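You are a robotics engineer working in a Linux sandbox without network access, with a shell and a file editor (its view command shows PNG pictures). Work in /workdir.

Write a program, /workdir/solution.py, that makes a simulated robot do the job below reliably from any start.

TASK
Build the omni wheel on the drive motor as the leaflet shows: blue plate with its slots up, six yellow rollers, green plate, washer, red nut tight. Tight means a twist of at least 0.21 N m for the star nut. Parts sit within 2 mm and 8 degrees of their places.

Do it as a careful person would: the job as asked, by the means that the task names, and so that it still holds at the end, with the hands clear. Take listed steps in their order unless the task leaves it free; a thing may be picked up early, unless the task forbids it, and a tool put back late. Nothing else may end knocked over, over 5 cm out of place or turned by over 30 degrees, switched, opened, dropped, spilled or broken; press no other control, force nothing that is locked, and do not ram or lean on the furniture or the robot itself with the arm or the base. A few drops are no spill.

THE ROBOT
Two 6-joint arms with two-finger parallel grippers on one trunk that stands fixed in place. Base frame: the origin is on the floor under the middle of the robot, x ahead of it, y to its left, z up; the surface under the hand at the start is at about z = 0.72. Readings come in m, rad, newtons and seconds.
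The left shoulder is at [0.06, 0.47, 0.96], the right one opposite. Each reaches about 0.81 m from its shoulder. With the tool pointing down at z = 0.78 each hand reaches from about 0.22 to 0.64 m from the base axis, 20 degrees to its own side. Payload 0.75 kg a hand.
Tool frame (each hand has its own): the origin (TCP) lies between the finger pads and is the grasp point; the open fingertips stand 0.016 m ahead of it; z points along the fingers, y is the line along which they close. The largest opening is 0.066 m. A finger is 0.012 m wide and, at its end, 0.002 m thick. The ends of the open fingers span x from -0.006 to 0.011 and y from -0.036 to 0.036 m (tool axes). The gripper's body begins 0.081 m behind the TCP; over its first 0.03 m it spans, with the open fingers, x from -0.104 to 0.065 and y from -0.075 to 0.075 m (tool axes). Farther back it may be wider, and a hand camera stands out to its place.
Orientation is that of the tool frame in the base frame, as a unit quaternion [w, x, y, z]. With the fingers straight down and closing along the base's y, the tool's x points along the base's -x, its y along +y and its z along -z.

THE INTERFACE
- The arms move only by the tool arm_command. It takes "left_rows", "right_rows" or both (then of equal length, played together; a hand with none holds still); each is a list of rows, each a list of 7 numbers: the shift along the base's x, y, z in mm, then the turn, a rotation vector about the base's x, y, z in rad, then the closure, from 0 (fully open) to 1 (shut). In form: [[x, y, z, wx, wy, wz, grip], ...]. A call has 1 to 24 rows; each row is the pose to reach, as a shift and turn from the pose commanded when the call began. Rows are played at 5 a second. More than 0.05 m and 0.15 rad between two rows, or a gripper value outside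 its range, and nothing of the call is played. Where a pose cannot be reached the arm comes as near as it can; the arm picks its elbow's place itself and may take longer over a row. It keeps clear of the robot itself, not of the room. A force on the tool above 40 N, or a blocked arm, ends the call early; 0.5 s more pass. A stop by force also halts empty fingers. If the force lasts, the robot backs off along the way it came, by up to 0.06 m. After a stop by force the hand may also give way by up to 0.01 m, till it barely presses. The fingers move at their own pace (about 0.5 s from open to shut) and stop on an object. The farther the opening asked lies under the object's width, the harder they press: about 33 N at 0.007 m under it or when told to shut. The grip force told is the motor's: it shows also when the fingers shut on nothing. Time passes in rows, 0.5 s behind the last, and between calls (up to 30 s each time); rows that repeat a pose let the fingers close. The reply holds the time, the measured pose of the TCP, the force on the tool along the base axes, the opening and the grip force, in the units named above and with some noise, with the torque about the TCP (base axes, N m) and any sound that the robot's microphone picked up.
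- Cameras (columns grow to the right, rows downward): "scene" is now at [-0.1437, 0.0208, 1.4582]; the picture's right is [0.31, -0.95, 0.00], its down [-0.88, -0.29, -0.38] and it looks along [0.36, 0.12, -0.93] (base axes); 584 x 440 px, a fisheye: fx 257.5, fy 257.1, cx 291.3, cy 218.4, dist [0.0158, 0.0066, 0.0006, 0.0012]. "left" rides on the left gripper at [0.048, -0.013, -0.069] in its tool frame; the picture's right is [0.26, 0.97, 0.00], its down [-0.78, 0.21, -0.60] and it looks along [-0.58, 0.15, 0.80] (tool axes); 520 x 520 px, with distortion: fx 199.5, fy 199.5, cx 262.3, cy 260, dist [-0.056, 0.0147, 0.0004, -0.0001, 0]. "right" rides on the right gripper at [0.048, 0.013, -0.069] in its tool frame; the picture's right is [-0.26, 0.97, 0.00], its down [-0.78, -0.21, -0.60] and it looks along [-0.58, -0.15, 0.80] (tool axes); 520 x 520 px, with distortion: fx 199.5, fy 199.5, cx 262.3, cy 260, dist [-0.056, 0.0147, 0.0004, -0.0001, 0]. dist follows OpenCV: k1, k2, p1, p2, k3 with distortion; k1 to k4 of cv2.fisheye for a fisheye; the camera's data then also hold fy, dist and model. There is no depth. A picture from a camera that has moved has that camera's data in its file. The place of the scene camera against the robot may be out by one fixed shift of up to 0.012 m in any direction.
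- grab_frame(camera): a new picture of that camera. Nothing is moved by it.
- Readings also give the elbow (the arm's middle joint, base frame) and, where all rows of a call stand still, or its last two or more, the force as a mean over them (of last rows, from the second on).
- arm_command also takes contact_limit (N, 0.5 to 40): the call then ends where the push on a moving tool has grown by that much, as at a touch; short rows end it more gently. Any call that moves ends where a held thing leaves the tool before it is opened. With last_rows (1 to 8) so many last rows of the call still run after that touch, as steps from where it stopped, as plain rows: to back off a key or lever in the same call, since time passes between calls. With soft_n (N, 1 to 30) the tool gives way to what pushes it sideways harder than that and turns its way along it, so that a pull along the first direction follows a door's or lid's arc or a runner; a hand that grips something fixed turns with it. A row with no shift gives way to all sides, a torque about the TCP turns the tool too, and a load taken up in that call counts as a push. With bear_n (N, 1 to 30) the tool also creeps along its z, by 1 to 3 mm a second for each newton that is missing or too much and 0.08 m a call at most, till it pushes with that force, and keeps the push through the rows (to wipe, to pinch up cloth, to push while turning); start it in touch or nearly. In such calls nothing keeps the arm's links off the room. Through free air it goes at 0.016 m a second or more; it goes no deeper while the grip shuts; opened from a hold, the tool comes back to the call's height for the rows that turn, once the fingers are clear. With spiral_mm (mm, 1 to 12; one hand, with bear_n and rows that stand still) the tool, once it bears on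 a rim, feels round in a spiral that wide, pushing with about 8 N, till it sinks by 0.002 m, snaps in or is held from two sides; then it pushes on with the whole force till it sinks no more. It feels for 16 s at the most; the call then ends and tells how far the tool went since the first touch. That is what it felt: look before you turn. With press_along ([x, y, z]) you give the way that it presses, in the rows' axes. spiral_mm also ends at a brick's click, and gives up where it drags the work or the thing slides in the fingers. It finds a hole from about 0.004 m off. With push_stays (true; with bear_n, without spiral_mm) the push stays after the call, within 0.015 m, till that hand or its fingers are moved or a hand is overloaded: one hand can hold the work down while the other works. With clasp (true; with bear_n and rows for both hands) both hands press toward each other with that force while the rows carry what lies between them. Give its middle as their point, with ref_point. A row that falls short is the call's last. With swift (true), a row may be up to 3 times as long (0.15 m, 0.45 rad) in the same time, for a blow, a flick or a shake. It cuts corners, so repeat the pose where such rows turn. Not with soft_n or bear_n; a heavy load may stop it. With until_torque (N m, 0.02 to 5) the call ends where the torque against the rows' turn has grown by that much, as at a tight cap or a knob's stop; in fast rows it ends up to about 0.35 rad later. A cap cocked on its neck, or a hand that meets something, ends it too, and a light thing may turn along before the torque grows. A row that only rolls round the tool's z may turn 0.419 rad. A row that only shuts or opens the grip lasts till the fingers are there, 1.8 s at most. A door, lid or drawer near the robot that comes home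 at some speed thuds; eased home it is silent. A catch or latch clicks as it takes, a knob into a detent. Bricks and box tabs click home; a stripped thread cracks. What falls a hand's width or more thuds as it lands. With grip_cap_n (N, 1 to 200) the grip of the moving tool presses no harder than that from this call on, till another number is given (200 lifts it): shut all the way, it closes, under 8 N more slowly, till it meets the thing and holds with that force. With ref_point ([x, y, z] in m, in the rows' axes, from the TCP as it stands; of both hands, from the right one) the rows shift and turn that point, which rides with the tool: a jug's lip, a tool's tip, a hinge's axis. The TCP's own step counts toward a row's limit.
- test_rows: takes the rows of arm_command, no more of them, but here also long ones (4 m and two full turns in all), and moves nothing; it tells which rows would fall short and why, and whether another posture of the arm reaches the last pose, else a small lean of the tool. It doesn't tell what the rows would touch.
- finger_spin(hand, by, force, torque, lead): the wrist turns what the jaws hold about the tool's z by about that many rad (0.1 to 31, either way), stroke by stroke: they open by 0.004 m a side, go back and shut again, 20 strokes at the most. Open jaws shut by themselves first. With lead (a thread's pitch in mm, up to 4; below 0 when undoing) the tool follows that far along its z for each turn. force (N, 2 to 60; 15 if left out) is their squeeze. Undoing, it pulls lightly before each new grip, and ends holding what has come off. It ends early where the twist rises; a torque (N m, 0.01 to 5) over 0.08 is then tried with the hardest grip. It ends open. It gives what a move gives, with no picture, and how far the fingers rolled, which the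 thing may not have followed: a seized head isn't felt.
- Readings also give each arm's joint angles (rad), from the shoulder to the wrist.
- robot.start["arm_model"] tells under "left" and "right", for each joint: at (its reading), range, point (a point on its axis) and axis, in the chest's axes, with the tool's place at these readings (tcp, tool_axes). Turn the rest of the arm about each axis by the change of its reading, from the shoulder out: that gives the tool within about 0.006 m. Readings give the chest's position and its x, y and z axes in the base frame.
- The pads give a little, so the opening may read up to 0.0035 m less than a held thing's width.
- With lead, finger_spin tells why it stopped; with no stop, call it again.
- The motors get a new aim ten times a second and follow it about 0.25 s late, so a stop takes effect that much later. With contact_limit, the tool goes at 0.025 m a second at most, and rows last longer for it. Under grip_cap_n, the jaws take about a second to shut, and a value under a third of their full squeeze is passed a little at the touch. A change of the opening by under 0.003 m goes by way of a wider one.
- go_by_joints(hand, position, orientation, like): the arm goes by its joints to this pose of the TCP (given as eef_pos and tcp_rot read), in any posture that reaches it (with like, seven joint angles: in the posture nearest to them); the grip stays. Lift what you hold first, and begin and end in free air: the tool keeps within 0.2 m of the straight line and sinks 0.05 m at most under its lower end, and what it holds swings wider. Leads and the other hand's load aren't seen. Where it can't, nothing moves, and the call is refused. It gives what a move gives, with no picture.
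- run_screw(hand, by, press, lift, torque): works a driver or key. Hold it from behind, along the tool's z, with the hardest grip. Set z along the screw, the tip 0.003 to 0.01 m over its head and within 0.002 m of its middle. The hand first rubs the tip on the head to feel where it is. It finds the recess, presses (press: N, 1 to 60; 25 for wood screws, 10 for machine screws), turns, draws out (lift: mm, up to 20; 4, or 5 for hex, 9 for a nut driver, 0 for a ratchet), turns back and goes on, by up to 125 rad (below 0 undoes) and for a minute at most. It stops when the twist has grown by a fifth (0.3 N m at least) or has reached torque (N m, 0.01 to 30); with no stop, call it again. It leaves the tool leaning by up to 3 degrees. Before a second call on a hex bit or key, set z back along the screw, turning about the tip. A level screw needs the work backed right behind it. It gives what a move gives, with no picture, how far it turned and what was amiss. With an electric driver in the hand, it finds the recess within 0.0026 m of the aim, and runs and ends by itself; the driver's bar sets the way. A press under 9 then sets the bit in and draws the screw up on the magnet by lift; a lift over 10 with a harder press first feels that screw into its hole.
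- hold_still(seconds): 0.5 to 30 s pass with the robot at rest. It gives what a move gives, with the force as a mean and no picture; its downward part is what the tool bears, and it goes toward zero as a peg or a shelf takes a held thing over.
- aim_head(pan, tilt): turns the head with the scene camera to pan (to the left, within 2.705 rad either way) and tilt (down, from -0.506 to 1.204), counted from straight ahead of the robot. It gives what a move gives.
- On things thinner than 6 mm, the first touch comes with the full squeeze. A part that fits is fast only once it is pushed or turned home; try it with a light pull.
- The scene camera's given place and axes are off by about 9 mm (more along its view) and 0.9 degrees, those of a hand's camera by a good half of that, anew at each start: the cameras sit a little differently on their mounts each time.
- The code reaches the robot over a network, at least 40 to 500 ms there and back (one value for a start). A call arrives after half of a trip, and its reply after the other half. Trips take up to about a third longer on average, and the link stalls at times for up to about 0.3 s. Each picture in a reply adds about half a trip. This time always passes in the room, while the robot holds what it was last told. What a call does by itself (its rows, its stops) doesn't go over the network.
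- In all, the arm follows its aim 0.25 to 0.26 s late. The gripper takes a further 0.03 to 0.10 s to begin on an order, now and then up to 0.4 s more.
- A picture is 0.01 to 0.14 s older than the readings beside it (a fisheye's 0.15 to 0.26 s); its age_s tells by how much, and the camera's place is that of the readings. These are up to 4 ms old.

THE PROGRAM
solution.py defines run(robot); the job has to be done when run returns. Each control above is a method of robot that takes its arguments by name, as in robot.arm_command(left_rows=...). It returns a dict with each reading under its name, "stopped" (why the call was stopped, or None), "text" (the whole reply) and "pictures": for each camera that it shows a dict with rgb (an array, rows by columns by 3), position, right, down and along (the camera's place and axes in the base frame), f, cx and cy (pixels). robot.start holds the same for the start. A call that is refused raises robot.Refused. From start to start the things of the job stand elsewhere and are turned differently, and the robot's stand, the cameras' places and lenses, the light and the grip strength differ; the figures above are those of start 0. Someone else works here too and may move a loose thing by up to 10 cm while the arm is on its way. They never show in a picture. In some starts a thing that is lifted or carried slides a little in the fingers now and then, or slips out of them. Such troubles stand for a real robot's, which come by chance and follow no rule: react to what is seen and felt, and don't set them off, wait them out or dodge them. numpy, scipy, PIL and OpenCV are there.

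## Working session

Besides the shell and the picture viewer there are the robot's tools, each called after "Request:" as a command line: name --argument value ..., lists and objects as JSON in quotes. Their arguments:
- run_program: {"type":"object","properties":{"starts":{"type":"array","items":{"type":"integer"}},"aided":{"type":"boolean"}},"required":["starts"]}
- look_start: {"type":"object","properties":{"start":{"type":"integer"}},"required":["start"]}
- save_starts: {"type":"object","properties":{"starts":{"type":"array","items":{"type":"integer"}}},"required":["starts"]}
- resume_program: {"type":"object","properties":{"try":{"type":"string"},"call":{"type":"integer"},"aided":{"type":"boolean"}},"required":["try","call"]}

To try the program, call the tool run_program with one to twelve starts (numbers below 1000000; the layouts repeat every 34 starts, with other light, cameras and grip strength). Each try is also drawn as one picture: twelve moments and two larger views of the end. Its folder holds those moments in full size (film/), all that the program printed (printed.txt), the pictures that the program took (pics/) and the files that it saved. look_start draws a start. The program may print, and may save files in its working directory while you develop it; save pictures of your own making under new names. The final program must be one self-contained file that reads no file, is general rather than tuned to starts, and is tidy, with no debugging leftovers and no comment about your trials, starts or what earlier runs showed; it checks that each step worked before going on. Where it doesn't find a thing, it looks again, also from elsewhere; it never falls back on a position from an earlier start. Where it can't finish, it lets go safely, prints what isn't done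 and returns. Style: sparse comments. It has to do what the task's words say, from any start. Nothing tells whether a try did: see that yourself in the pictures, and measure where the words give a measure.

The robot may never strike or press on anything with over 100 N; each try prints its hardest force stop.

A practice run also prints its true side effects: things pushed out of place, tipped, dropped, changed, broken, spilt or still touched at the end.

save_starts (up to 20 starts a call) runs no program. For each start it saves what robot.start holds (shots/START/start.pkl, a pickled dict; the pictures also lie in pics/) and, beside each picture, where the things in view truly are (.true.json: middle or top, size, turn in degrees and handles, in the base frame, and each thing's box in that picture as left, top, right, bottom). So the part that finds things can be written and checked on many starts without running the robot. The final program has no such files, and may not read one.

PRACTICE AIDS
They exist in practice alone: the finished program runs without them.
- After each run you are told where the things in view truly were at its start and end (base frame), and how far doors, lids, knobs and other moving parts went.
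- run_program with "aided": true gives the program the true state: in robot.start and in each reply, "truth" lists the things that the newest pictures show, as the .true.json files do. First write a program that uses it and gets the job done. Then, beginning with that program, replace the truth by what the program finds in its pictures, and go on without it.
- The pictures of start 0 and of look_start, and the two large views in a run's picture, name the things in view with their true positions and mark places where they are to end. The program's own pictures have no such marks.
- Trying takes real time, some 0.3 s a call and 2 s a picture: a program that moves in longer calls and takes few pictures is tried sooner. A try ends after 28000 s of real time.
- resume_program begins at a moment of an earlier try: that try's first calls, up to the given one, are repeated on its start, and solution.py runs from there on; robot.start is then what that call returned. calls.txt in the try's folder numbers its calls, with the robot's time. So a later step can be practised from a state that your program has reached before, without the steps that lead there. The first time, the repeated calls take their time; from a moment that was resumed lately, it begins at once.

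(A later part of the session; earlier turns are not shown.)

```bash
cd /workdir && cat src/a_head.py src/e_arm.py src/f_parts.py
```

```text
"""Builds the omni wheel on the drive motor: blue plate, six rollers, green plate, washer, nut."""
import copy

import cv2
import numpy as np
from scipy import ndimage
from scipy.optimize import linear_sum_assignment
from scipy.spatial import ConvexHull
from scipy.spatial.transform import Rotation

MM = 1e-3
DEG = np.pi / 180
SIXTH = np.pi / 3
UP = np.array([0.0, 0.0, 1.0])
HANDS = ("left", "right")
TABLE = 0.72


# ---------------------------------------------------------------- rigid motions

def rot(v):
    return Rotation.from_rotvec(v).as_matrix()


def rotvec(R):
    return Rotation.from_matrix(R).as_rotvec()


def rz(a):
    c, s = np.cos(a), np.sin(a)
    return np.array([[c, -s, 0], [s, c, 0], [0, 0, 1.0]])


def pose(p=(0, 0, 0), R=None):
    T = np.eye(4)
    T[:3, 3] = p
    if R is not None:
        T[:3, :3] = R
    return T


def inv(T):
    return pose(-T[:3, :3].T @ T[:3, 3], T[:3, :3].T)


def apply(T, X):
    return np.asarray(X) @ T[:3, :3].T + T[:3, 3]


def shifted(T, d):
    return pose(T[:3, 3] + d, T[:3, :3])


def unit(v):
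    return v / np.maximum(np.linalg.norm(v, axis=-1, keepdims=True), 1e-12)


def wrap(a, period=2 * np.pi):
    return (a + period / 2) % period - period / 2


def heading(v):
    return np.arctan2(v[1], v[0])


def flat(a):
    return np.array([np.cos(a), np.sin(a), 0.0])


def gap(A, B):
    """Shift and turn that lead from pose A to pose B."""
    return np.r_[B[:3, 3] - A[:3, 3], rotvec(B[:3, :3] @ A[:3, :3].T)]


def nudged(T, d):
    return pose(T[:3, 3] + d[:3], rot(d[3:]) @ T[:3, :3])


def lever(pivot, point):
    """How a shift and a turn about the pivot move a pose at the point."""
    return np.block([[np.eye(3), np.cross(np.eye(3), point - pivot).T], [np.zeros((3, 3)), np.eye(3)]])


def turn_between(a, b):
    axis = np.cross(a, b)
    return rot(unit(axis) * np.arctan2(np.linalg.norm(axis), a @ b))


# ---------------------------------------------------------------- arms

def rx(a):
    c, s = np.cos(a), np.sin(a)
    return np.array([[1.0, 0, 0], [0, c, -s], [0, s, c]])


def ry(a):
    c, s = np.cos(a), np.sin(a)
    return np.array([[c, 0, s], [0, 1.0, 0], [-s, 0, c]])


DOWN = np.diag([-1.0, 1.0, -1.0])
AHEAD = ry(np.pi / 2)


def facing(yaw, lean=0.0, side=0.0):
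    """Fingers down, the camera looking along yaw; lean tips them that way, side to the left of it."""
    return rz(yaw) @ ry(-lean) @ rx(side) @ DOWN


class Chain:
    """Kinematics of one arm. The angles are signed as for the right arm."""

    def __init__(self, model, chest):
        points = np.array(model["point"])
        self.shoulder = points[1] + chest
        upper = points[3] - points[1]
        self.upper = np.linalg.norm(upper)
        self.fore = np.linalg.norm(points[5] - points[3])
        self.hand = np.linalg.norm(model["tcp"] - points[5])
        self.crook = np.arcsin(upper @ np.cross(model["axis"][1], UP) / self.upper) - model["at"][1]
        mirror = np.sign(model["axis"][0][2])
        self.signs = np.array([mirror, 1, 1, mirror, 1, mirror])
        self.limits = np.array(model["range"])[[0, 1, 3, 4, 5, 6]]
        self.offset, self.stand, self.ahead = np.zeros(6), np.eye(3), AHEAD
        turned = self.fk(np.array(model["at"])[[0, 1, 3, 4, 5, 6]] * self.signs)[:3, :3]
        self.ahead = AHEAD @ rot(rotvec(turned.T @ np.transpose(model["tool_axes"])))

    def frames(self, q):
        """The tool's pose, and each joint's axis and a point on it."""
        q = q + self.offset
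        A = self.stand @ rz(q[0])
        elbow = self.shoulder + self.upper * (A @ ry(q[1] + self.crook))[:, 2]
        B = A @ ry(q[1] + q[2] - np.pi / 2)
        wrist = elbow + self.fore * B[:, 0]
        C = B @ rx(q[3]) @ ry(q[4])
        T = pose(wrist + self.hand * C[:, 0], C @ rx(q[5]) @ self.ahead)
        return (T, np.array([A[:, 2], A[:, 1], A[:, 1], B[:, 0], C[:, 1], C[:, 0]]),
                np.array([self.shoulder, self.shoulder, elbow, wrist, wrist, wrist]))

    def fk(self, q):
        return self.frames(q)[0]

    def jacobian(self, q):
        T, axes, points = self.frames(q)
        return np.c_[np.cross(axes, T[:3, 3] - points), axes].T

    def sag(self, q):
        """How far gravity pulls each joint from its aim."""
        T, axes, points = self.frames(q)
        weight = points[3] + np.array([[0], [0.25], [0.25], [1], [1], [0]]) * (T[:3, 3] - points[3])
        return (np.cross(weight - points, -UP) * axes).sum(1) * [0, 0.040, 0.030, 0.06, 0.022, 0]

    def ik(self, T):
        """Joint angles for a pose, elbow up and wrist bent down; None beyond the reach."""
        w = (T[:3, 3] - self.hand * T[:3, :3] @ self.ahead[0] - self.shoulder) @ self.stand
        far = np.linalg.norm(w)
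        bend = (far ** 2 - self.upper ** 2 - self.fore ** 2) / (2 * self.upper * self.fore)
        if abs(bend) > 1:
            return None
        bend = np.arccos(bend)
        q0 = heading(w)
        q1 = (np.arctan2(np.hypot(w[0], w[1]), w[2]) - self.crook
              - np.arctan2(self.fore * np.sin(bend), self.upper + self.fore * np.cos(bend)))
        q2 = bend + self.crook
        M = (self.stand @ rz(q0) @ ry(q1 + q2 - np.pi / 2)).T @ T[:3, :3] @ self.ahead.T
        return np.array([q0, q1, q2, np.arctan2(M[1, 0], -M[2, 0]), np.arccos(np.clip(M[0, 0], -1, 1)),
                         np.arctan2(M[0, 1], M[0, 2])]) - self.offset

    def ease(self, q):
        """Room in rad to the nearest limit, stretched elbow or straight wrist."""
        if q is None:
            return -1.0
        return min((q - self.limits[:, 0]).min(), (self.limits[:, 1] - q).min(), q[2] - self.crook - 0.2, q[4] - 0.2)


class Interrupted(Exception):
    """A move ended early."""


class Arm:
    """Moves one arm to a fraction of a millimetre by leading each joint through its friction.

    A joint sticks while its aim is within some play around it; the middle and the
    half width of that play are learnt from the moves."""

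    WIDE = 0.066
    PLAY = np.array([4, 10.5, 8, 3, 1.5, 3]) * 1e-3

    def __init__(self, robot, name):
        self.robot, self.name = robot, name
        self.chain = Chain(robot.start["arm_model"][name], np.array(robot.start["chest position"]))
        self.play = np.r_[np.zeros(6), self.PLAY]
        self.doubt = np.diag(np.r_[np.full(6, 0.003), 0.3 * self.PLAY] ** 2)
        self.closure = 0.0
        self.read(robot.start)
        self.sent = self.q.copy()
        self.mount = inv(self.chain.fk(self.q)) @ View(robot.start["pictures"][name]).T
        self.true = copy.deepcopy(self.chain)
        self.held = self.grip = None
        self.adrift = False

    def read(self, reply):
        q = np.array(reply[self.name + "_joint angles"])[[0, 1, 3, 4, 5, 6]] * self.chain.signs
        told = pose(reply[self.name + "_eef_pos"], Rotation.from_quat(np.roll(reply[self.name + "_tcp_rot"], -1)).as_matrix())
        trust = np.array([12, 12, 12, 1.5, 1.5, 1.5])
        J = trust[:, None] * self.chain.jacobian(q)
        self.q = q + np.linalg.solve(J.T @ J + np.eye(6), J.T @ (trust * gap(self.chain.fk(q), told)))
        self.opening = reply[self.name + "_opening"]
        self.squeeze = reply[self.name + "_grip_force"]
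        self.reply = reply

    def tool(self):
        return self.true.fk(self.q)

    def middle(self, q):
        return self.play[:6] - self.chain.sag(q)

    def send(self, aims, **options):
        """Plays joint aims as rows."""
        poses = [self.chain.fk(self.sent)]
        for T in map(self.chain.fk, aims):
            d = gap(poses[-1], T)
            n = 1 + int(max(np.linalg.norm(d[:3]) / 0.048, np.linalg.norm(d[3:]) / 0.145))
            poses += [nudged(poses[-1], d * (i + 1) / n) for i in range(n)]
        for i in range(0, len(poses) - 1, 24):
            rows = np.array([gap(poses[i], T) for T in poses[i + 1:i + 25]])
            self.play_rows(rows, **options)
        self.sent = np.array(aims[-1])

    def play_rows(self, rows, **options):
        rows = np.round(rows * [1e3, 1e3, 1e3, 1, 1, 1], 7)
        rows = np.c_[rows, np.full(len(rows), self.closure)]
        self.read(self.robot.arm_command(**{self.name + "_rows": rows.tolist()}, **options))
        if rows[:, 3:6].any():
            # The tool's commanded turn is met only to a few thousandths of a radian, anew each time.
            spread = 0.003 * np.linalg.pinv(self.chain.jacobian(self.q), 0.01)[:, 3:]
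            self.doubt[:6, :6] += spread @ spread.T
        short = "out of reach" in self.reply["text"]
        if self.reply["stopped"] or short:
            self.sent, self.adrift = self.q + short * self.middle(self.q), True
            raise Interrupted(self.reply["stopped"] or "out of reach")

    def pin(self, q):
        """Goes to nearby angles by the robot's own joint move, which pins down the commanded pose."""
        aim = q + self.middle(q)
        T = self.chain.fk(aim)
        x, y, z, w = Rotation.from_matrix(T[:3, :3]).as_quat().tolist()
        self.read(self.robot.go_by_joints(hand=self.name, position=T[:3, 3].tolist(), orientation=[w, x, y, z],
                                          like=list(self.reply[self.name + "_joint angles"])))
        self.sent, self.adrift = aim, False
        self.doubt[:6, :6] += np.eye(6) * 0.002 ** 2

    def confirm(self, q, within):
        """Makes sure that the arm has come to about these angles."""
        if np.linalg.norm(gap(self.chain.fk(q), self.chain.fk(self.q)) * [1, 1, 1, 0.2, 0.2, 0.2]) > within:
            self.adrift = True
            raise Interrupted("the arm is held up")

    def learn(self, before, way):
        """Takes in where the joints came to rest, having last been led this way."""
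        travel = np.abs(self.q - before)
        drift = 0.0002 + 0.004 * min(travel.max(), 0.5)
        self.doubt += drift ** 2 * np.diag(np.r_[0.3, 1, 1, 0.3, 0.3, 0.3, np.full(6, 0.05)])
        for j in range(6):
            slack = self.sent[j] - self.q[j] - self.middle(self.q)[j]
            if abs(slack) > self.play[6 + j]:
                side = np.sign(slack)
            elif way[j] and ((self.q[j] - before[j]) * way[j] > 0.0015 or travel[j] > 0.03):
                side = way[j]
            else:
                continue
            h = np.eye(12)[j] + side * np.eye(12)[6 + j]
            gain = self.doubt @ h / (h @ self.doubt @ h + 0.0009 ** 2)
            self.play += gain * (slack - side * self.play[6 + j])
            self.play = np.r_[np.clip(self.play[:6], -0.012, 0.012), np.clip(self.play[6:], 0.3 * self.PLAY, 2 * self.PLAY)]
            self.doubt -= np.outer(gain, h @ self.doubt)

    def follow(self, path, free=True, settle=0, **options):
        """Takes the joints through these angles; free says that nothing is touched on the way."""
        before, last, way, aims = self.q, self.q, np.zeros(6), []
        for q in path:
            way = np.where(np.abs(q - last) > 2e-4, np.sign(q - last), way)
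            if not aims:
                aims.append(last + self.middle(last) + self.play[6:] * way)
            aims.append(q + self.middle(q) + self.play[6:] * way)
            last = q
        self.send(aims + aims[-1:] * settle, **options)
        L("follow", self, path[-1])
        if free:
            self.confirm(path[-1], 14 * MM)
            self.learn(before, way)

    def angles(self, T):
        q = self.true.ik(T)
        if self.chain.ease(q) < -0.1:
            raise Interrupted("out of reach")
        return q

    def glide(self, *poses, pace=0.008, turn=0.06, free=True, **options):
        """Goes along straight lines through these true poses of the tool."""
        path = []
        for A, B in zip((self.tool(),) + poses, poses):
            d = gap(A, B)
            n = 1 + int(max(np.linalg.norm(d[:3]) / pace, np.linalg.norm(d[3:]) / turn))
            path += [self.angles(nudged(A, d * (i + 1) / n)) for i in range(n)]
        self.follow(path, free, **options)

    def slide(self, goal, point, lax=0.06, free=True):
        """Takes a point of the tool to the goal without commanding a turn, which is the most exact way.

        The higher lax is, the greater a miss is put up with rather than turning a joint back."""
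        step, start = goal - apply(self.tool(), point), self.chain.fk(self.sent)
        aim = self.chain.ik(shifted(start, step))
        if aim is None:
            raise Interrupted("out of reach")
        q = self.q + aim - self.sent
        end = self.true.fk(q)
        J = lever(end[:3, 3], apply(end, point)) @ self.true.jacobian(q)
        miss = np.r_[apply(end, point) - goal, 0, 0, 0]
        per_shift = np.linalg.inv(self.chain.jacobian(aim))[:, :3]
        slack, load = aim - self.q - self.middle(q), self.sent - self.q - self.middle(self.q)
        low, high = np.minimum(-self.play[6:], load), np.maximum(self.play[6:], load)
        grid, extra = np.mgrid[-1:1:21j, -1:1:21j, -1:1:21j].reshape(3, -1).T * [2.5, 8, 5] @ rz(q[0]).T * MM, 0
        for scale in (1, 0.2, 0.04):
            extras = extra + scale * grid
            pull = slack + extras @ per_shift.T
            moved = pull - np.clip(pull, low, high)
            off = (miss + (self.q + moved - q) @ J.T) * [1, 1, 0.5, 0.02, 0.02, 0.02]
            best = np.argmin((off ** 2).sum(1) + ((lax * extras) ** 2).sum(1))
            extra = extras[best]
        aim, before = self.chain.ik(shifted(start, step + extra)), self.q
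        if aim is None:
            raise Interrupted("out of reach")
        n = 1 + int(np.linalg.norm(step) / 0.004)
        self.play_rows(np.outer(np.minimum(np.arange(1, n + 2) / n, 1), np.r_[step + extra, 0, 0, 0]))
        self.sent = aim
        L("slide", self, before, moved[best], step, extra, apply(self.tool(), point) - goal)
        if free:
            self.confirm(before + moved[best], 5 * MM)
            self.learn(before, np.sign(moved[best]))

    def slant(self, T):
        """The drift per height of a descent to T that leaves the most room for correcting it.

        Neither the shoulder nor the elbow should have to turn back on the way."""
        q = self.angles(T)
        rates = np.linalg.inv(self.true.jacobian(q))[1:3, :3]
        outward = flat(q[0])
        bounds = (rates @ UP) / (rates @ outward)
        drift = (max([-0.3, *bounds[bounds < 0]]) + min([0.3, *bounds[bounds >= 0]])) / 2
        return -outward * np.clip(drift, -0.12, 0.12)

    def land(self, aim, point, gate, look, within):
        """Comes down till a point of the tool is where it would be at the pose aim().

        From gate mm above it, look() may still change the aim."""
        def above(up):
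            return shifted(aim(), MM * (up * UP + min(up, 10) * self.slant(aim())))

        def miss(up):
            return gap(self.tool() @ pose(point), above(up) @ pose(point))

        for attempt in range(5):
            self.glide(above(gate + 14), above(gate + 6), pace=0.0045)
            self.slide(apply(above(gate), point), point, 0.15)
            look()
            L("gate", mmdeg(miss(gate)))
            if np.linalg.norm(miss(gate)[:2]) > 3 * MM or np.linalg.norm(miss(gate)[3:]) > 0.035:
                continue
            self.slide(apply(above(0.4 * gate), point), point, 0.12)
            for lax in (0.07, 0.04, 0.04):
                self.slide(apply(aim(), point), point, lax)
                if np.linalg.norm(miss(0)[:3] * [1, 1, 0.4]) < within * (1 + attempt / 3):
                    L("landed", mmdeg(miss(0)))
                    return
        raise Interrupted("the arm doesn't come to its aim")

    def rest(self):
        self.read(self.robot.hold_still(seconds=0.5))

    def relax(self):
        """Stops pushing on whatever the tool touches."""
        self.follow([self.q], False)

    def divide(self, a, b, step):
        """Joint angles from a to b, a row apart."""
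        poses = [self.chain.fk(q) for q in np.linspace(a, b, 9)]
        rate = max(max(np.linalg.norm(d[:3]) / step, np.linalg.norm(d[3:]) / 0.12)
                   for d in map(gap, poses, poses[1:]))
        return list(np.linspace(a, b, 2 + int(8 * rate))[1:])

    def jaws(self, width, **options):
        closure = float(np.clip(1 - width / self.WIDE, 0, 1))
        if closure != self.closure:
            self.closure = closure
            self.play_rows(np.zeros((2, 6)), **options)


# ---------------------------------------------------------------- the parts (sizes in mm)

# The middle of the fingers' end edges in the tool's frame, and half their length.
TIP, TIP_HALF = np.array([3.6, 0, 16.16]) * MM, 4.85 * MM
LEANS = np.array([-15, 0, 8, 16, 23, 29, 35, 40, 45]) * DEG


def finger_section(h):
    """Corners of a finger h mm above its end; y counts outward from where it grips."""
    return [[x, y, 16.16 - h] for x in (-1.24 - 0.363 * h, 8.43 + 0.198 * h) for y in (0.1 * h, 1.62 + 0.451 * h)]


def finger_pieces():
    base = [[x, y, z] for x, z in ((-20, -72), (20, -72), (-26, -55), (27.5, -55), (27.5, -48), (19.5, -38), (-21, -38))
            for y in (0.1 * (16 - z), 28)]
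    return [np.array(finger_section(0) + finger_section(66)) * MM, np.array(base) * MM]


def fingers(opening):
    one = [piece + [0, opening / 2, 0] for piece in finger_pieces()]
    return Shape(one + [piece * [1, -1, 1] for piece in one], 1.2 * MM, lambda x, y, z: z > np.where(x > 0, -8, -33))


class Grip:
    """A way to hold a part; T is the tool's pose in the part's frame.

    The fingers reach down from the height top to low, and their ends lie by ahead beyond the part's middle.
    A grip that isn't final only serves to bring the part nearer."""

    def __init__(self, yaw, lean, ahead, top, low, width, opening, final=True):
        R = facing(yaw, lean)
        tip = rz(yaw) @ [ahead * MM, 0, low * MM + TIP_HALF * abs(np.sin(lean))]
        self.T = pose(tip - R @ TIP, R)
        self.depth, self.width, self.opening, self.final = (top - low) * MM, width * MM, opening * MM, final


class Kind:
    """A kind of part. Its origin lies `rest` above what it stands on; it looks the same every `period`."""

    def __init__(self, name, colour, pieces, rest, radius, height, period, grips=(), spacing=0.8, keep=None):
        self.name, self.colour, self.period, self.grips = name, colour, period, grips
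        self.shape = Shape(pieces, spacing * MM, keep, colour is None)
        self.rest, self.radius, self.height = rest * MM, radius * MM, height * MM
        self.twins = [pose(R=rz(a)) for a in np.arange(0, 6.28, period or 15 * DEG)]
        self.turns = np.outer(np.arange(-6, 6) * period / 12 if period else [0], UP)
        tilts = [rot(flat(a) * tilt * DEG) for tilt, n in ((14, 6), (30, 9), (48, 12)) for a in np.arange(n) * 6.28 / n]
        self.tumbles = np.array([rotvec(R @ rot(turn)) for R in [np.eye(3)] + tilts for turn in self.turns[::2]])


def motor_pieces():
    shaft = np.vstack([prism(hexagon(5.95), 80.15, 104), prism(hexagon(5), 104.9, 104.9)])
    bolts = [prism(ring(3.87, 12) + at, 6.45, 10.9) for at in square(41.4)]
    return [prism(square(50), 0, 6.3), prism(square(1) * [25.7, 25.2], 6.45, 28.5),
            lathe([(17.1, 28.5), (17.1, 42)]), lathe([(18.4, 42), (18.4, 67.9)]), lathe([(13.9, 75.1), (13.9, 80)]),
            shaft, lathe([(3.8, 104.9), (3.8, 123.8), (2.8, 124.8)], 16)] + bolts


def nut_pieces():
    a = np.linspace(-0.5, 0.5, 11) * SIXTH
    side, top = (np.vstack([(r + 1.5 * np.cos(6 * a))[:, None] * np.c_[np.cos(a), np.sin(a)], [0, 0]])
                 for r in (14.8, 13.8))
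    return sixfold([np.vstack([prism(side, 14.8, 24), prism(top, 25, 25)])]) + [lathe([(9.8, 0), (9.8, 15.8)], 24)]


def washer_pieces():
    inner, outer = ring(4.6, 24), ring(12.5, 24)
    return [prism([inner[k - 1], inner[k], outer[k - 1], outer[k]], 0, 5) for k in range(24)]


MOTOR = Kind("motor", None, motor_pieces(), 0, 70, 125, None, spacing=1.2)
BLUE = Kind("blue plate", "blue", sixfold([hex_sector(6.6, 22.56, -8.85, 0), post(22.56, 11.9, 42.5, -8.85, 0)]),
            8.85, 42.5, 9, SIXTH, [Grip(90 * DEG, a, 5.5 * np.tan(a), 0, -7.3, 45.1, 56) for a in LEANS])
GREEN = Kind("green plate", "green", [prism(hexagon(22.65, SIXTH / 2), 0, 3.4), lathe([(14.4, 0), (14.4, 16)], 24)]
             + sixfold([post(22.65, 11.8, 42.5, 0, 3.4)]), 0, 42.5, 16, SIXTH,
             [Grip(yaw * DEG, a, 4 * np.tan(a), 16, 6, 29, 40) for a in LEANS for yaw in (0, 20, 40)])
ROLLER = Kind("roller", "yellow", [lathe([(10.5 - 2.3 * s * s, 11.18 * s) for s in np.linspace(-1, 1, 9)])
                                   @ ry(np.pi / 2).T], 10.5, 15.5, 21, np.pi,
              [Grip(90 * DEG, 0, 0, 10.5, 3.0, 22.4, 28)]
              + [Grip(0, a, 5 * np.tan(a), 10.5, -4, 21, 31, False) for a in LEANS[1::2]])
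ROLLER.twins = [T @ pose(R=rx(a)) for T in ROLLER.twins for a in np.arange(0, 6.28, 7.5 * DEG)]
WASHER = Kind("washer", None, washer_pieces(), 0, 12.5, 5, None,
              [Grip(0, a, np.clip(8 * a, -1.8, 1.8), 5, 0.7, 25, 35) for a in LEANS], keep=lambda x, y, z: z > 4.9)
NUT = Kind("nut", "red", nut_pieces(), 0, 16.3, 25, SIXTH, [Grip(0, a, 5 * np.tan(a), 25, 15, 27.5, 41) for a in LEANS])

COLLAR_TOP, HEX_TOP, NUT_START, PITCH = 80 * MM, 105 * MM, 119 * MM, 1.25 * MM
POCKET, AXLE_DEPTH = 34 * MM, 2.5 * MM
```

```bash
cd /workdir && cat src/g_room.py src/h_gauge.py src/i_scene.py
```

```text
# ---------------------------------------------------------------- keeping clear

def lattice(xs, ys, zs, pad):
    return np.array([[x, y, z, pad] for x in xs for y in ys for z in zs]) * MM


def finger_points():
    rows = [lattice([25], [8, 26], [-51], 4)]
    for h in (0, 2, 4, 7, 10, 14, 18, 23, 29, 36, 44, 54, 66, 78):
        (x0, y0, z), *_, (x1, y1, _) = finger_section(min(h, 60))
        rows.append(lattice(np.linspace(x0, x1, 5), np.linspace(y0, y1, 2 + h // 20), [16.16 - h], 0.05 * h))
    return np.vstack(rows)


# Rows of x, y, z and a radius, in the tool's frame.
FINGER = finger_points()
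GRIPPER = np.vstack([lattice([-13, 13], np.linspace(-67, 67, 11), [-86, -103], 12),
                     lattice([-35, -55], [-13, 13], [-108, -125], 14),
                     lattice([-73, -93], [-13, 13], [-91, -115], 14),
                     lattice([35, 54], [-13, 13], [-74, -85], 14),
                     lattice([0], [0], [-135, -155, -178, -200], 42)])

LEAFLET_FACE = pose((-0.096, 0, 0), ry(0.505))
# The leaflet's stand counts from the table under its middle; wall, window sill and table count from the motor.
STAND = Shape([apply(LEAFLET_FACE, box((-3, -214, -20), (200, 214, 306)))], 1.0)
WALL = Shape([box((193, -1500, -500), (600, 1500, 1500)), box((135, -275, 270), (300, 1500, 325))], 1.0)
# The robot's own deck and the feet of its arms, with the room that it keeps around them.
DECK = Shape([box((-500, -700, 0), (198, 700, 824))]
             + [lathe([(120, 800), (120, 910)], 12) + [0.06, y, 0] for y in (-0.47, 0.47)], 1.0)
TABLE_X, TABLE_Y = (-0.205, 0.195), (-0.38, 0.54)
SLAB = Shape([box((-2000, -2000, -300), (2000, 2000, 0))], 1.0)
CRUISE = 30 * MM


class Hand:
    """The hand as bunches of small balls in the tool's frame, with a part of some kind held at pose T."""

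    def __init__(self, opening, margin=0.0, kind=None, T=None):
        one = FINGER + [0, opening / 2, 0, 0]
        sets = [GRIPPER, one, one * [1, -1, 1, 1]]
        if kind:
            load = apply(T, kind.shape.points[::len(kind.shape.points) // 70])
            sets.append(np.c_[load, np.zeros(len(load))])
        bunches = [self.bunched(balls + [0, 0, 0, margin]) for balls in sets]
        self.balls = np.concatenate(bunches)
        self.body = np.arange(len(self.balls)) < len(bunches[0])
        self.middles = self.balls[..., :3].mean(1)
        self.radii = (np.linalg.norm(self.balls[..., :3] - self.middles[:, None], axis=-1) + self.balls[..., 3]).max(1)

    def bunched(self, balls):
        if len(balls) <= 24:
            return np.resize(balls, (1, 24, 4))
        balls = balls[np.argsort(balls[:, np.ptp(balls[:, :3], axis=0).argmax()])]
        return np.concatenate([self.bunched(half) for half in np.array_split(balls, 2)])

    def clearance(self, chain, qs, obstacles):
        """How far body and forearm, and how far fingers and load stay from the obstacles at some joint angles.

        The obstacles are pairs of shape and pose; 30 mm is as good as more."""
        frames = [chain.frames(q) for q in qs]
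        tools = np.array([T for T, _, _ in frames])
        turns, places = tools[:, :3, :3].swapaxes(1, 2), tools[:, None, :3, 3]
        fore = np.linspace(*np.array([joints[2:4] for _, _, joints in frames]).swapaxes(0, 1), 8, axis=1)
        middles = np.concatenate([self.middles @ turns + places, fore], 1)
        radii, count = np.r_[self.radii, np.full(8, 0.04)], len(self.radii)
        room = np.full(middles.shape[:2], 0.03)
        for shape, T in obstacles:
            i, j = np.nonzero(((middles - T[:3, 3]) ** 2).sum(-1) < (shape.size + 0.03 + radii) ** 2)
            if len(i):
                back = inv(T)
                far = shape.depth(apply(back, middles[i, j])) - radii[j]
                near = (far < room[i, j]) & (j < count)
                if near.any():
                    balls = self.balls[j[near]]
                    X = apply(back, balls[..., :3] @ turns[i[near]] + places[i[near]])
                    far[near] = (shape.depth(X.reshape(-1, 3)).reshape(-1, 24) - balls[..., 3]).min(1)
                room[i, j] = np.minimum(room[i, j], far)
        body = np.r_[self.body, np.ones(8, bool)]
        return room[:, body].min(1), room[:, ~body].min(1), middles

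    def lowest(self, T):
        """The height of the body's lowest point, and that of the fingers'."""
        z = apply(T, self.balls[..., :3])[..., 2]
        return (z - self.balls[..., 3])[self.body].min(), z[~self.body].min()


def route(chain, q0, q1, hand, obstacles, room=0.018):
    """Joint angles to pass on a clear way from q0 to q1, or None."""
    obstacles = obstacles + [(SLAB, pose(UP * (TABLE + CRUISE)))]
    *slacks, ends = hand.clearance(chain, [q0, q1], obstacles)

    def clear(a, b):
        qs = np.linspace(a, b, 2 + int(np.abs(b - a) @ [60, 60, 40, 20, 20, 10]))
        for some in (qs[::-9], qs[1::3], qs[::3], qs[2::3]):
            if len(some):
                wide, fine, middles = hand.clearance(chain, some, obstacles)
                # Close to either end the way may be as narrow as it is there.
                away = np.linalg.norm(middles[:, None] - ends, axis=-1).max(-1)
                need = (np.minimum(np.minimum(*slacks), room) - 0.002 + 0.08 * away).min(1)
                if (np.minimum(wide, fine) < np.minimum(need, room)).any():
                    return False
        return True

    rises = (0.0, 0.025, 0.07, 0.14)
    firsts, lasts, tried = [(0.0, [q0])], [(0.0, [q1])], set()
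    for back in (None, 0.0, 0.05, 0.11, 0.2):
        # Ways out of either end, each a step longer than one before it.
        for q, found in ((q0, firsts), (q1, lasts)) if back is not None else ():
            T = chain.fk(q)
            ways = [unit((chain.shoulder - T[:3, 3]) * [1, 1, 0]), flat(np.pi), flat(-1.9)] if back else [UP]
            for d in (back * way + up * UP for up in rises[not back:] for way in ways):
                s = chain.ik(shifted(T, d))
                if chain.ease(s) > 0:
                    way = next((way for _, way in found[:1] + found[:0:-1][:4] if clear(way[-1], s)), None)
                    found += [(np.linalg.norm(d) + 0.05 * len(way), way + [s])] if way else []
        for _, i, j in sorted((a[0] + b[0], i, j) for i, a in enumerate(firsts) for j, b in enumerate(lasts)):
            a, b = firsts[i][1], lasts[j][1]
            if (i, j) not in tried and clear(a[-1], b[-1]):
                return a[1:] + b[::-1]
            tried.add((i, j))
    return None


def easiest(arm, poses, hand, obstacles, rise=0.0, most_lean=47 * DEG):
    """The strain and the index of the least awkward of some poses of the tool, each reached from above."""
    ranked = []
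    for i, T in enumerate(poses):
        lean = np.arccos(np.clip(-T[2, 2], -1, 1))
        ease = arm.chain.ease(arm.true.ik(T)) if lean < most_lean else 0
        if ease > 0.08:
            ranked.append((2 * lean ** 2, ease, i))
    best = (np.inf, None)
    for strain, ease, i in sorted(ranked, key=lambda r: r[0] + 0.35 / r[1]):
        if strain + 0.35 / ease + 0.4 >= best[0]:
            break
        qs = [arm.true.ik(shifted(poses[i], s * rise * UP)) for s in ((0, 0.15, 0.45, 1) if rise else (0,))]
        ease = min(map(arm.chain.ease, qs))
        body, tips = hand.lowest(poses[i])
        if ease < 0.08 or tips < TABLE - 0.5 * MM:
            continue
        wide, fine, _ = hand.clearance(arm.true, qs, obstacles)
        # Boards and things not yet seen are lower than this.
        wide, fine = min(wide.min(), 3 * (body - TABLE - 0.017)), fine.min()
        if wide > 1 * MM and fine > 0.3 * MM:
            best = min(best, (strain + 0.35 / ease + 0.012 / (wide + 0.002) + 0.002 / (fine + 0.001), i))
    return best


# ---------------------------------------------------------------- where things truly are

class Thing:
    """A part at pose T: in the base frame, or in the tool's frame of the arm that holds it."""

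    def __init__(self, kind, T):
        self.kind, self.T, self.holder = kind, T, None

    def place(self):
        return self.holder.tool() @ self.T if self.holder else self.T


class Gauge:
    """A Kalman filter over the poses of things and the errors of the arms.

    An arm's errors are its joints' offsets, its camera's mount and its stand."""

    ERRORS = np.array([12, 8, 8, 45, 30, 45] + [5, 5, 5, 7, 7, 7] + [4, 4, 2, 5, 5, 1]) * 1e-3
    WANDER = np.array([1, 1.5, 1.5, 2, 2, 2]) * 1e-3

    def __init__(self, arms):
        self.arms, self.things = list(arms), []
        self.P = np.diag(np.tile(self.ERRORS, len(self.arms)) ** 2)
        self.lens = {arm.name: arm.mount for arm in self.arms}
        self.seen_at = {arm.name: arm.q for arm in self.arms}

    def slot(self, thing):
        first = 18 * len(self.arms) + 6 * self.things.index(thing)
        return slice(first, first + 6)

    def forget(self, thing):
        if thing in self.things:
            keep = np.delete(np.arange(len(self.P)), self.slot(thing))
            self.P = self.P[np.ix_(keep, keep)]
            self.things.remove(thing)

    def expect(self, thing, spread, along=np.zeros(3)):
        """Starts a thing afresh, with these standard deviations in mm and mrad, and one more along a line."""
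        self.forget(thing)
        self.things.append(thing)
        self.P = np.pad(self.P, (0, 6))
        self.P[-6:-3, -6:-3] = np.outer(along, along)
        self.loosen(thing, spread)

    def loosen(self, thing, spread):
        self.P[self.slot(thing), self.slot(thing)] += np.diag((np.array(spread) * 1e-3) ** 2)

    def tie(self, thing, other, spread):
        """Starts a thing afresh that sits on another."""
        self.expect(thing, spread)
        J = np.eye(len(self.P))
        J[self.slot(thing), self.slot(other)] = lever(other.T[:3, 3], thing.T[:3, 3])
        self.P = J @ self.P @ J.T

    def camera(self, arm):
        return arm.tool() @ self.lens[arm.name]

    def take(self, arm, picture):
        view = View(picture)
        first = 18 * self.arms.index(arm)
        travel = np.abs(arm.q - self.seen_at[arm.name]).max()
        self.P[first:first + 6, first:first + 6] += np.diag(self.WANDER ** 2 * min(travel, 1.0) + 1e-4 ** 2)
        self.seen_at[arm.name] = arm.q
        view.arm, view.T = arm, self.camera(arm)
        view.fingers = fingers(arm.opening)
        return view

    def predict(self, arm, thing):
        """A thing's pose in the camera's frame, and its Jacobian; no thing means the fingers."""
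        tool, axes, points = arm.true.frames(arm.q)
        camera = tool @ self.lens[arm.name]
        place = thing.place() if thing else tool
        at, first = place[:3, 3], 18 * self.arms.index(arm)
        from_tool = np.kron(np.eye(2), tool[:3, :3])
        J = np.zeros((6, len(self.P)))
        J[:, first + 6:first + 12] = -lever(camera[:3, 3], at) @ from_tool
        if thing and thing.holder:
            J[:, self.slot(thing)] = from_tool
        elif thing:
            J[:, self.slot(thing)] = np.eye(6)
            J[:, first:first + 6] = -np.c_[np.cross(axes, at - points), axes].T
            J[:, first + 12:first + 18] = -lever(points[0], at)
        return inv(camera) @ place, np.kron(np.eye(2), camera[:3, :3].T) @ J

    def update(self, J, info, pull):
        gain = self.P @ J.T @ np.linalg.inv(np.eye(len(J)) + info @ J @ self.P @ J.T)
        step = gain @ pull
        self.P -= gain @ info @ J @ self.P
        self.P = (self.P + self.P.T) / 2
        for arm, d in zip(self.arms, step[:18 * len(self.arms)].reshape(-1, 18)):
            arm.true.offset = arm.true.offset + d[:6]
            self.lens[arm.name] = nudged(self.lens[arm.name], d[6:12])
            arm.true.shoulder = arm.true.shoulder + d[12:15]
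            arm.true.stand = rot(d[15:]) @ arm.true.stand
        for thing in self.things:
            thing.T = nudged(thing.T, step[self.slot(thing)])

    def level(self, thing):
        """Takes a thing that is nearly level to be level."""
        axes = thing.T[:3, :1 if thing.kind is ROLLER else 2].T
        if np.abs(axes[:, 2]).max() < 0.17:
            J = np.cross(axes, UP) @ np.eye(len(self.P))[self.slot(thing)][3:]
            self.update(J, np.eye(len(J)) / 0.015 ** 2, -axes[:, 2] / 0.015 ** 2)

    def in_the_way(self, view, thing):
        """Shapes that may hide a thing, with their poses in the camera's frame."""
        back = inv(self.camera(view.arm))
        near = [t for t in self.things if t is not thing and (
            t.holder is view.arm or np.linalg.norm(t.place()[:2, 3] - thing.place()[:2, 3]) < 0.12)]
        return [(view.fingers, inv(self.lens[view.arm.name]))] + [(t.kind.shape, back @ t.place()) for t in near]

    def in_sight(self, view, thing, margin=40):
        """The share of a thing's outline that nothing known hides."""
        T, shape = self.predict(view.arm, thing)[0], thing.kind.shape
        if T[2, 3] < 0.02 or np.linalg.norm(T[:3, 3]) > 0.34 - margin * MM or not view.inside(view.project(T[:3, 3]), margin):
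            return 0.0
        return len(outline(view, shape, T, self.in_the_way(view, thing))[0]) / max(len(outline(view, shape, T)[0]), 1)

    def match(self, view, thing, turns=np.zeros((1, 3))):
        """Fits a thing, or the fingers, around where it is expected, without taking the result in.

        turns are the rotations by which the thing may differ from that."""
        T, J = self.predict(view.arm, thing)
        far = np.linalg.norm(T[:3, 3])
        shape, colour = (thing.kind.shape, thing.kind.colour) if thing else (view.fingers, None)
        others = self.in_the_way(view, thing) if thing else ()
        # What no picture tells better: the edges' bias, above all along the line of sight.
        bias = max(0.004, 0.35 * far / view.f[0] / shape.size)
        floor = np.diag([(0.0006 * far) ** 2] * 3 + [(0.7 * bias) ** 2] * 3)
        floor[:3, :3] += bias ** 2 * np.outer(T[:3, 3], T[:3, 3])
        spread = J @ self.P @ J.T + floor
        across = np.eye(3) - np.outer(T[:3, 3], T[:3, 3]) / far ** 2
        blur = np.sqrt(np.linalg.eigvalsh(across @ spread[:3, :3] @ across)[-1]) * view.f[0] / far
        starts, spans = [(T, T)], (3, 2, 2)
        if thing is None and blur > 1:
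            starts, spans = [(start, T) for start in shift_dark_shape(view, shape, T)], (4, 3, 3, 2, 2)
        elif blur > 1 or len(turns) > 1:
            turned = [nudged(T, np.r_[0, 0, 0, turn @ view.T[:3, :3]]) for turn in turns]
            # An arm whose errors aren't known yet may see the motor askew.
            skews = np.zeros((1, 3))
            if thing.kind is MOTOR and blur > 3:
                skews = 1.2 * (np.indices((3, 3, 3)).reshape(3, -1).T - 1) @ np.linalg.cholesky(spread[3:, 3:]).T
            tries = [(*slide_outline(view, shape, nudged(t, np.r_[0, 0, 0, skew]), colour, others, min(3 * blur + 1, 45)), t)
                     for t in turned for skew in skews]
            starts = [t[1:] for t in sorted(tries, key=lambda t: -t[0])[:3 + len(tries) // 14]]
            spans = (5, 4, 3, 2, 2)
        firm = np.linalg.inv(spread)
        fit, centre = max(((fit_shape(view, shape, start, colour, others, (centre, firm), spans), centre)
                           for start, centre in starts), key=lambda f: f[0].share * min(f[0].count, 10))
        d = gap(centre, fit.T)
        soften = np.linalg.inv(np.eye(6) + fit.info @ floor)
        fit.J, fit.turn, fit.odd = J, np.linalg.solve(T, centre), d @ firm @ d
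        fit.info, fit.pull = soften @ fit.info, soften @ (fit.info + firm) @ d
        L("fit", view, thing, fit, d, blur)
        if fit.count < 7 or fit.odd > 40:
            fit.share = 0.0
        return fit

    def accept(self, view, thing, fit):
        if thing:
            thing.T = thing.T @ fit.turn
        self.update(fit.J, fit.info, fit.pull)
        view.T = self.camera(view.arm)

    def measure(self, view, thing, share=0.55, turns=np.zeros((1, 3))):
        """Looks for a thing where it is expected; says whether it was found there."""
        fit = self.match(view, thing, turns)
        if fit.share >= share:
            self.accept(view, thing, fit)
        return fit.share >= share

    def track(self, view, thing):
        """The same for a thing that may have shifted."""
        self.loosen(thing, [0.3, 0.3, 0.3, 10, 10, 10])
        fit, steady = self.match(view, thing), self.P.copy()
        if fit.share < 0.8:
            self.loosen(thing, [4, 4, 4, 120, 120, 120])
            pivots = np.outer(np.arange(-3, 4) * 0.2, view.arm.tool()[:3, 1])
            moved = self.match(view, thing, pivots if thing.holder else thing.kind.turns)
            if moved.share > max(fit.share + 0.17, 0.62):
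                self.accept(view, thing, moved)
                return True
            self.P = steady
        if fit.share > 0.45:
            self.accept(view, thing, fit)
        return fit.share > 0.45


# ---------------------------------------------------------------- finding things

LEAFLET = Shape([box((0, -210, 0), (1, 210, 300))], 4 * MM, creases=True)
# Coloured drawings on the leaflet: mm to the right of its middle, and up from its lower edge.
DRAWINGS = {"blue": [(-49, 216), (-18, 254)],
            "yellow": [(87, 254), (-194, 26), (-111, 26), (177, 60), (117, 60)],
            "green": [(152, 218), (186, 251), (-153, 22), (48, 95)],
            "red": [(-16, 123), (-51, 91), (48, 113), (147, 60)]}
BESIDE_LEAFLET = np.array([-0.087, -0.288, 0])


def find_leaflet(view):
    """The pose on the table under the leaflet's middle, and a score for it from 0 to 1."""
    spots = [(cv2.GaussianBlur(cv2.dilate(view.colour(name), np.ones((3, 3))), (0, 0), 1.5),
              apply(LEAFLET_FACE, np.array([(0, -u, v) for u, v in at]) * MM)) for name, at in DRAWINGS.items()]
    feet = np.stack(np.meshgrid(np.arange(0.3, 0.85, 0.008), np.arange(-0.5, 0.9, 0.008), [TABLE]), -1).reshape(-1, 1, 3)
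    best = (0.0, None)
    for yaw in np.arange(-12, 13, 3) * DEG:
        score = sum(np.sqrt(view.sample(image, view.pixels(feet + at @ rz(yaw).T))).mean(1) for image, at in spots) / 4
        best = max(best, (score.max(), pose(feet[score.argmax(), 0], rz(yaw))), key=lambda b: b[0])
    score, leaflet = best
    if leaflet is None:
        return None, 0.0
    T = inv(view.T) @ leaflet @ LEAFLET_FACE
    back = np.kron(np.eye(2), view.T[:3, :3].T)
    firm = back @ np.diag(np.array([0.03, 0.02, 0.02, 0.012, 0.012, 0.05]) ** -2) @ back.T
    leaflet = view.T @ fit_shape(view, LEAFLET, T, None, (), (T, firm), (5, 4, 3, 2, 2)).T @ inv(LEAFLET_FACE)
    return pose(leaflet[:3, 3], rz(heading(leaflet[:3, 0]))), score


def place_leaflet(views, T):
    """Shifts and turns the leaflet on the table till its edges lie on those in the hands' pictures."""
    corners = np.array([(0, -210, 300), (0, -210, 0), (0, 210, 0), (0, 210, 300)]) * MM
    rim = np.vstack([np.linspace(a, b, 32)[1:-1] for a, b in zip(corners, corners[1:])])
    outward = np.repeat([[0, -1, 0], [0, 0, -1], [0, 1, 0]], 30, 0)
    for step, count in ((3 * MM, 9), (1 * MM, 3)):
        X = apply(LEAFLET_FACE, rim + outward * np.array([-1.8, -0.6, 0.6, 1.8])[:, None, None] * max(step, 2 * MM))
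        shifts = np.mgrid[-count:count + 1, -count:count + 1, 0:1].reshape(3, -1).T * step
        tries = []
        for a in np.arange(-count, count + 1) * step / 0.24:
            turned, score = T @ pose(R=rz(a)), 0
            for view in views:
                P = apply(inv(view.T), apply(turned, X) + shifts[:, None, None])
                uv = view.project(P)
                c = np.log(view.sample(view.rgb, uv) + 20)
                seen = (view.inside(uv) & (P[..., 2] > 0.03) & (c.mean(-1) > np.log(60))).all(1)
                inner, outer = c[:, :2], c[:, 2:]
                rise = np.linalg.norm((inner - outer).mean(1), axis=-1) - np.linalg.norm(np.ptp(inner, axis=1), axis=-1)
                score = score + (np.clip(rise, 0, 0.2) * seen).sum(1)
            tries.append((score.max(), shifted(turned, shifts[score.argmax()])))
        T = max(tries, key=lambda t: t[0])[1]
    return T


def find_motor(view, leaflet):
    """The motor's place in the head's picture."""
    near = apply(leaflet, BESIDE_LEAFLET)
    _, T = max((slide_outline(view, MOTOR.shape, inv(view.T) @ pose(near, rz(a * DEG)), None, (), 16)
                for a in range(-8, 9, 4)), key=lambda t: t[0])
    return view.on_level(view.pixels(apply(view.T @ T, 0.03 * UP)), TABLE + 0.03) - 0.03 * UP


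def on_table(room, X, margin=0.0):
    x, y = np.moveaxis(apply(inv(room), X)[..., :2], -1, 0)
    return (x > TABLE_X[0] + margin) & (x < TABLE_X[1] - margin) & (y > TABLE_Y[0] + margin) & (y < TABLE_Y[1] - margin)


def bare_table(view, room):
    """Points on the table, and how far each lies from anything else that the picture shows."""
    step = 4 * MM
    x, y = np.meshgrid(np.arange(*TABLE_X, step), np.arange(*TABLE_Y, step))
    X = apply(room, np.dstack([x, y, 0 * x]))
    c = np.log(view.sample(view.rgb, view.pixels(X)) + 15)
    c -= np.median(c, (0, 1))
    light = c.mean(-1)
    bare = (np.ptp(c, axis=-1) < 0.17) & (np.abs(light) < 0.6) & (np.hypot(*np.gradient(light)) < 0.06)
    return X.reshape(-1, 3), step * ndimage.distance_transform_edt(np.pad(bare, 1))[1:-1, 1:-1].ravel()


def sightings(view, kind, room, hidden, strength=0.45):
    """Middles of the patches of a part's colour that lie on the table, the most like it first.

    hidden holds shapes and their poses in the base frame, where patches don't count."""
    level = TABLE + kind.height / 2 + 0.004
    image = view.colour(kind.colour)
    v, u = np.nonzero(image > strength)
    rays = view.rays(np.c_[u, v])
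    X = view.on_level(np.c_[u, v], level)
    ok = on_table(room, X, -0.03)
    for shape, T in hidden:
        far = shape.reach_from_camera(inv(view.T) @ T, rays[ok])
        ok[ok] = far > np.linalg.norm(X[ok] - view.T[:3, 3], axis=1) + 0.004
    mask = np.zeros(image.shape, np.uint8)
    mask[v[ok], u[ok]] = 1
    labels = ndimage.label(cv2.dilate(mask, np.ones((3, 3))))[0][v[ok], u[ok]]
    X, found = X[ok], []
    # Each pixel's share of the area as seen from the front.
    area = ((X - view.T[:3, 3]) ** 2).sum(1) / view.f.prod() * (1 if view.fisheye else rays[ok, 2] ** 3)
    whole = min(1.7 * kind.radius ** 2, 2600 * MM ** 2)
    for label in np.unique(labels):
        points, size = X[labels == label], area[labels == label].sum() / whole
        if size < 0.15:
            continue
        count = int(np.clip(round(size + 0.1), 1, 6)) if kind is ROLLER else 1
        along = np.linalg.svd(points - points.mean(0), full_matrices=False)[2][0]
        for part in np.array_split(points[np.argsort(points @ along)], count):
            found.append((abs(np.log(size / count)), part.mean(0)))
    return [p for _, p in sorted(found, key=lambda f: f[0])]


def washer_sightings(view, room):
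    """Places on the table where the picture shows a ring of the washer's size, the clearest first."""
    step, found = 0.8 * MM, []
    g = np.arange(-0.16, 0.16, step)
    x, y = np.meshgrid(g[200 - 22:200 + 23], g[200 - 22:200 + 23])
    r = np.hypot(x, y)
    rings = [np.exp(-0.5 * ((r - radius) / (0.6 * MM)) ** 2) for radius in (WASHER.radius, 4.6 * MM)]
    rings = [(w / w.sum() * np.exp(-2j * np.arctan2(y, x))).astype(np.complex64) for w in rings]
    for level in TABLE + np.array([5, 15, 24]) * MM:
        X = view.on_level(view.size * [0.5, 0.38], level) + np.dstack([*np.meshgrid(g, g), np.zeros((len(g),) * 2)])
        uv = view.pixels(X)
        image = cv2.GaussianBlur(np.log(view.sample(view.rgb, uv) + 30), (0, 0), 0.9)
        dy, dx = np.gradient(image, axis=(0, 1))
        # Edge directions doubled, so that dark on light counts as light on dark does.
        edges = ((dx + 1j * dy) ** 2).sum(-1)
        edges = (edges / (np.abs(edges) + 0.04 ** 2)).astype(np.complex64)
        outer, inner = (cv2.filter2D(edges.real, -1, w.real) - cv2.filter2D(edges.imag, -1, w.imag) for w in rings)
        plastic = cv2.filter2D(view.sample(sum(map(view.colour, HUES)), uv), -1, (r < 0.011) / (r < 0.011).sum())
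        score = np.minimum(outer, inner) * view.inside(uv, 10) * on_table(room, X) * (plastic < 0.3)
        peaks = np.argwhere((score == ndimage.maximum_filter(score, 25)) & (score > 0.2))
        found += [(score[i, j] + outer[i, j], X[i, j] - WASHER.height / 2 * UP) for i, j in peaks]
    return [p for _, p in sorted(found, key=lambda f: -f[0])[:4]]
```

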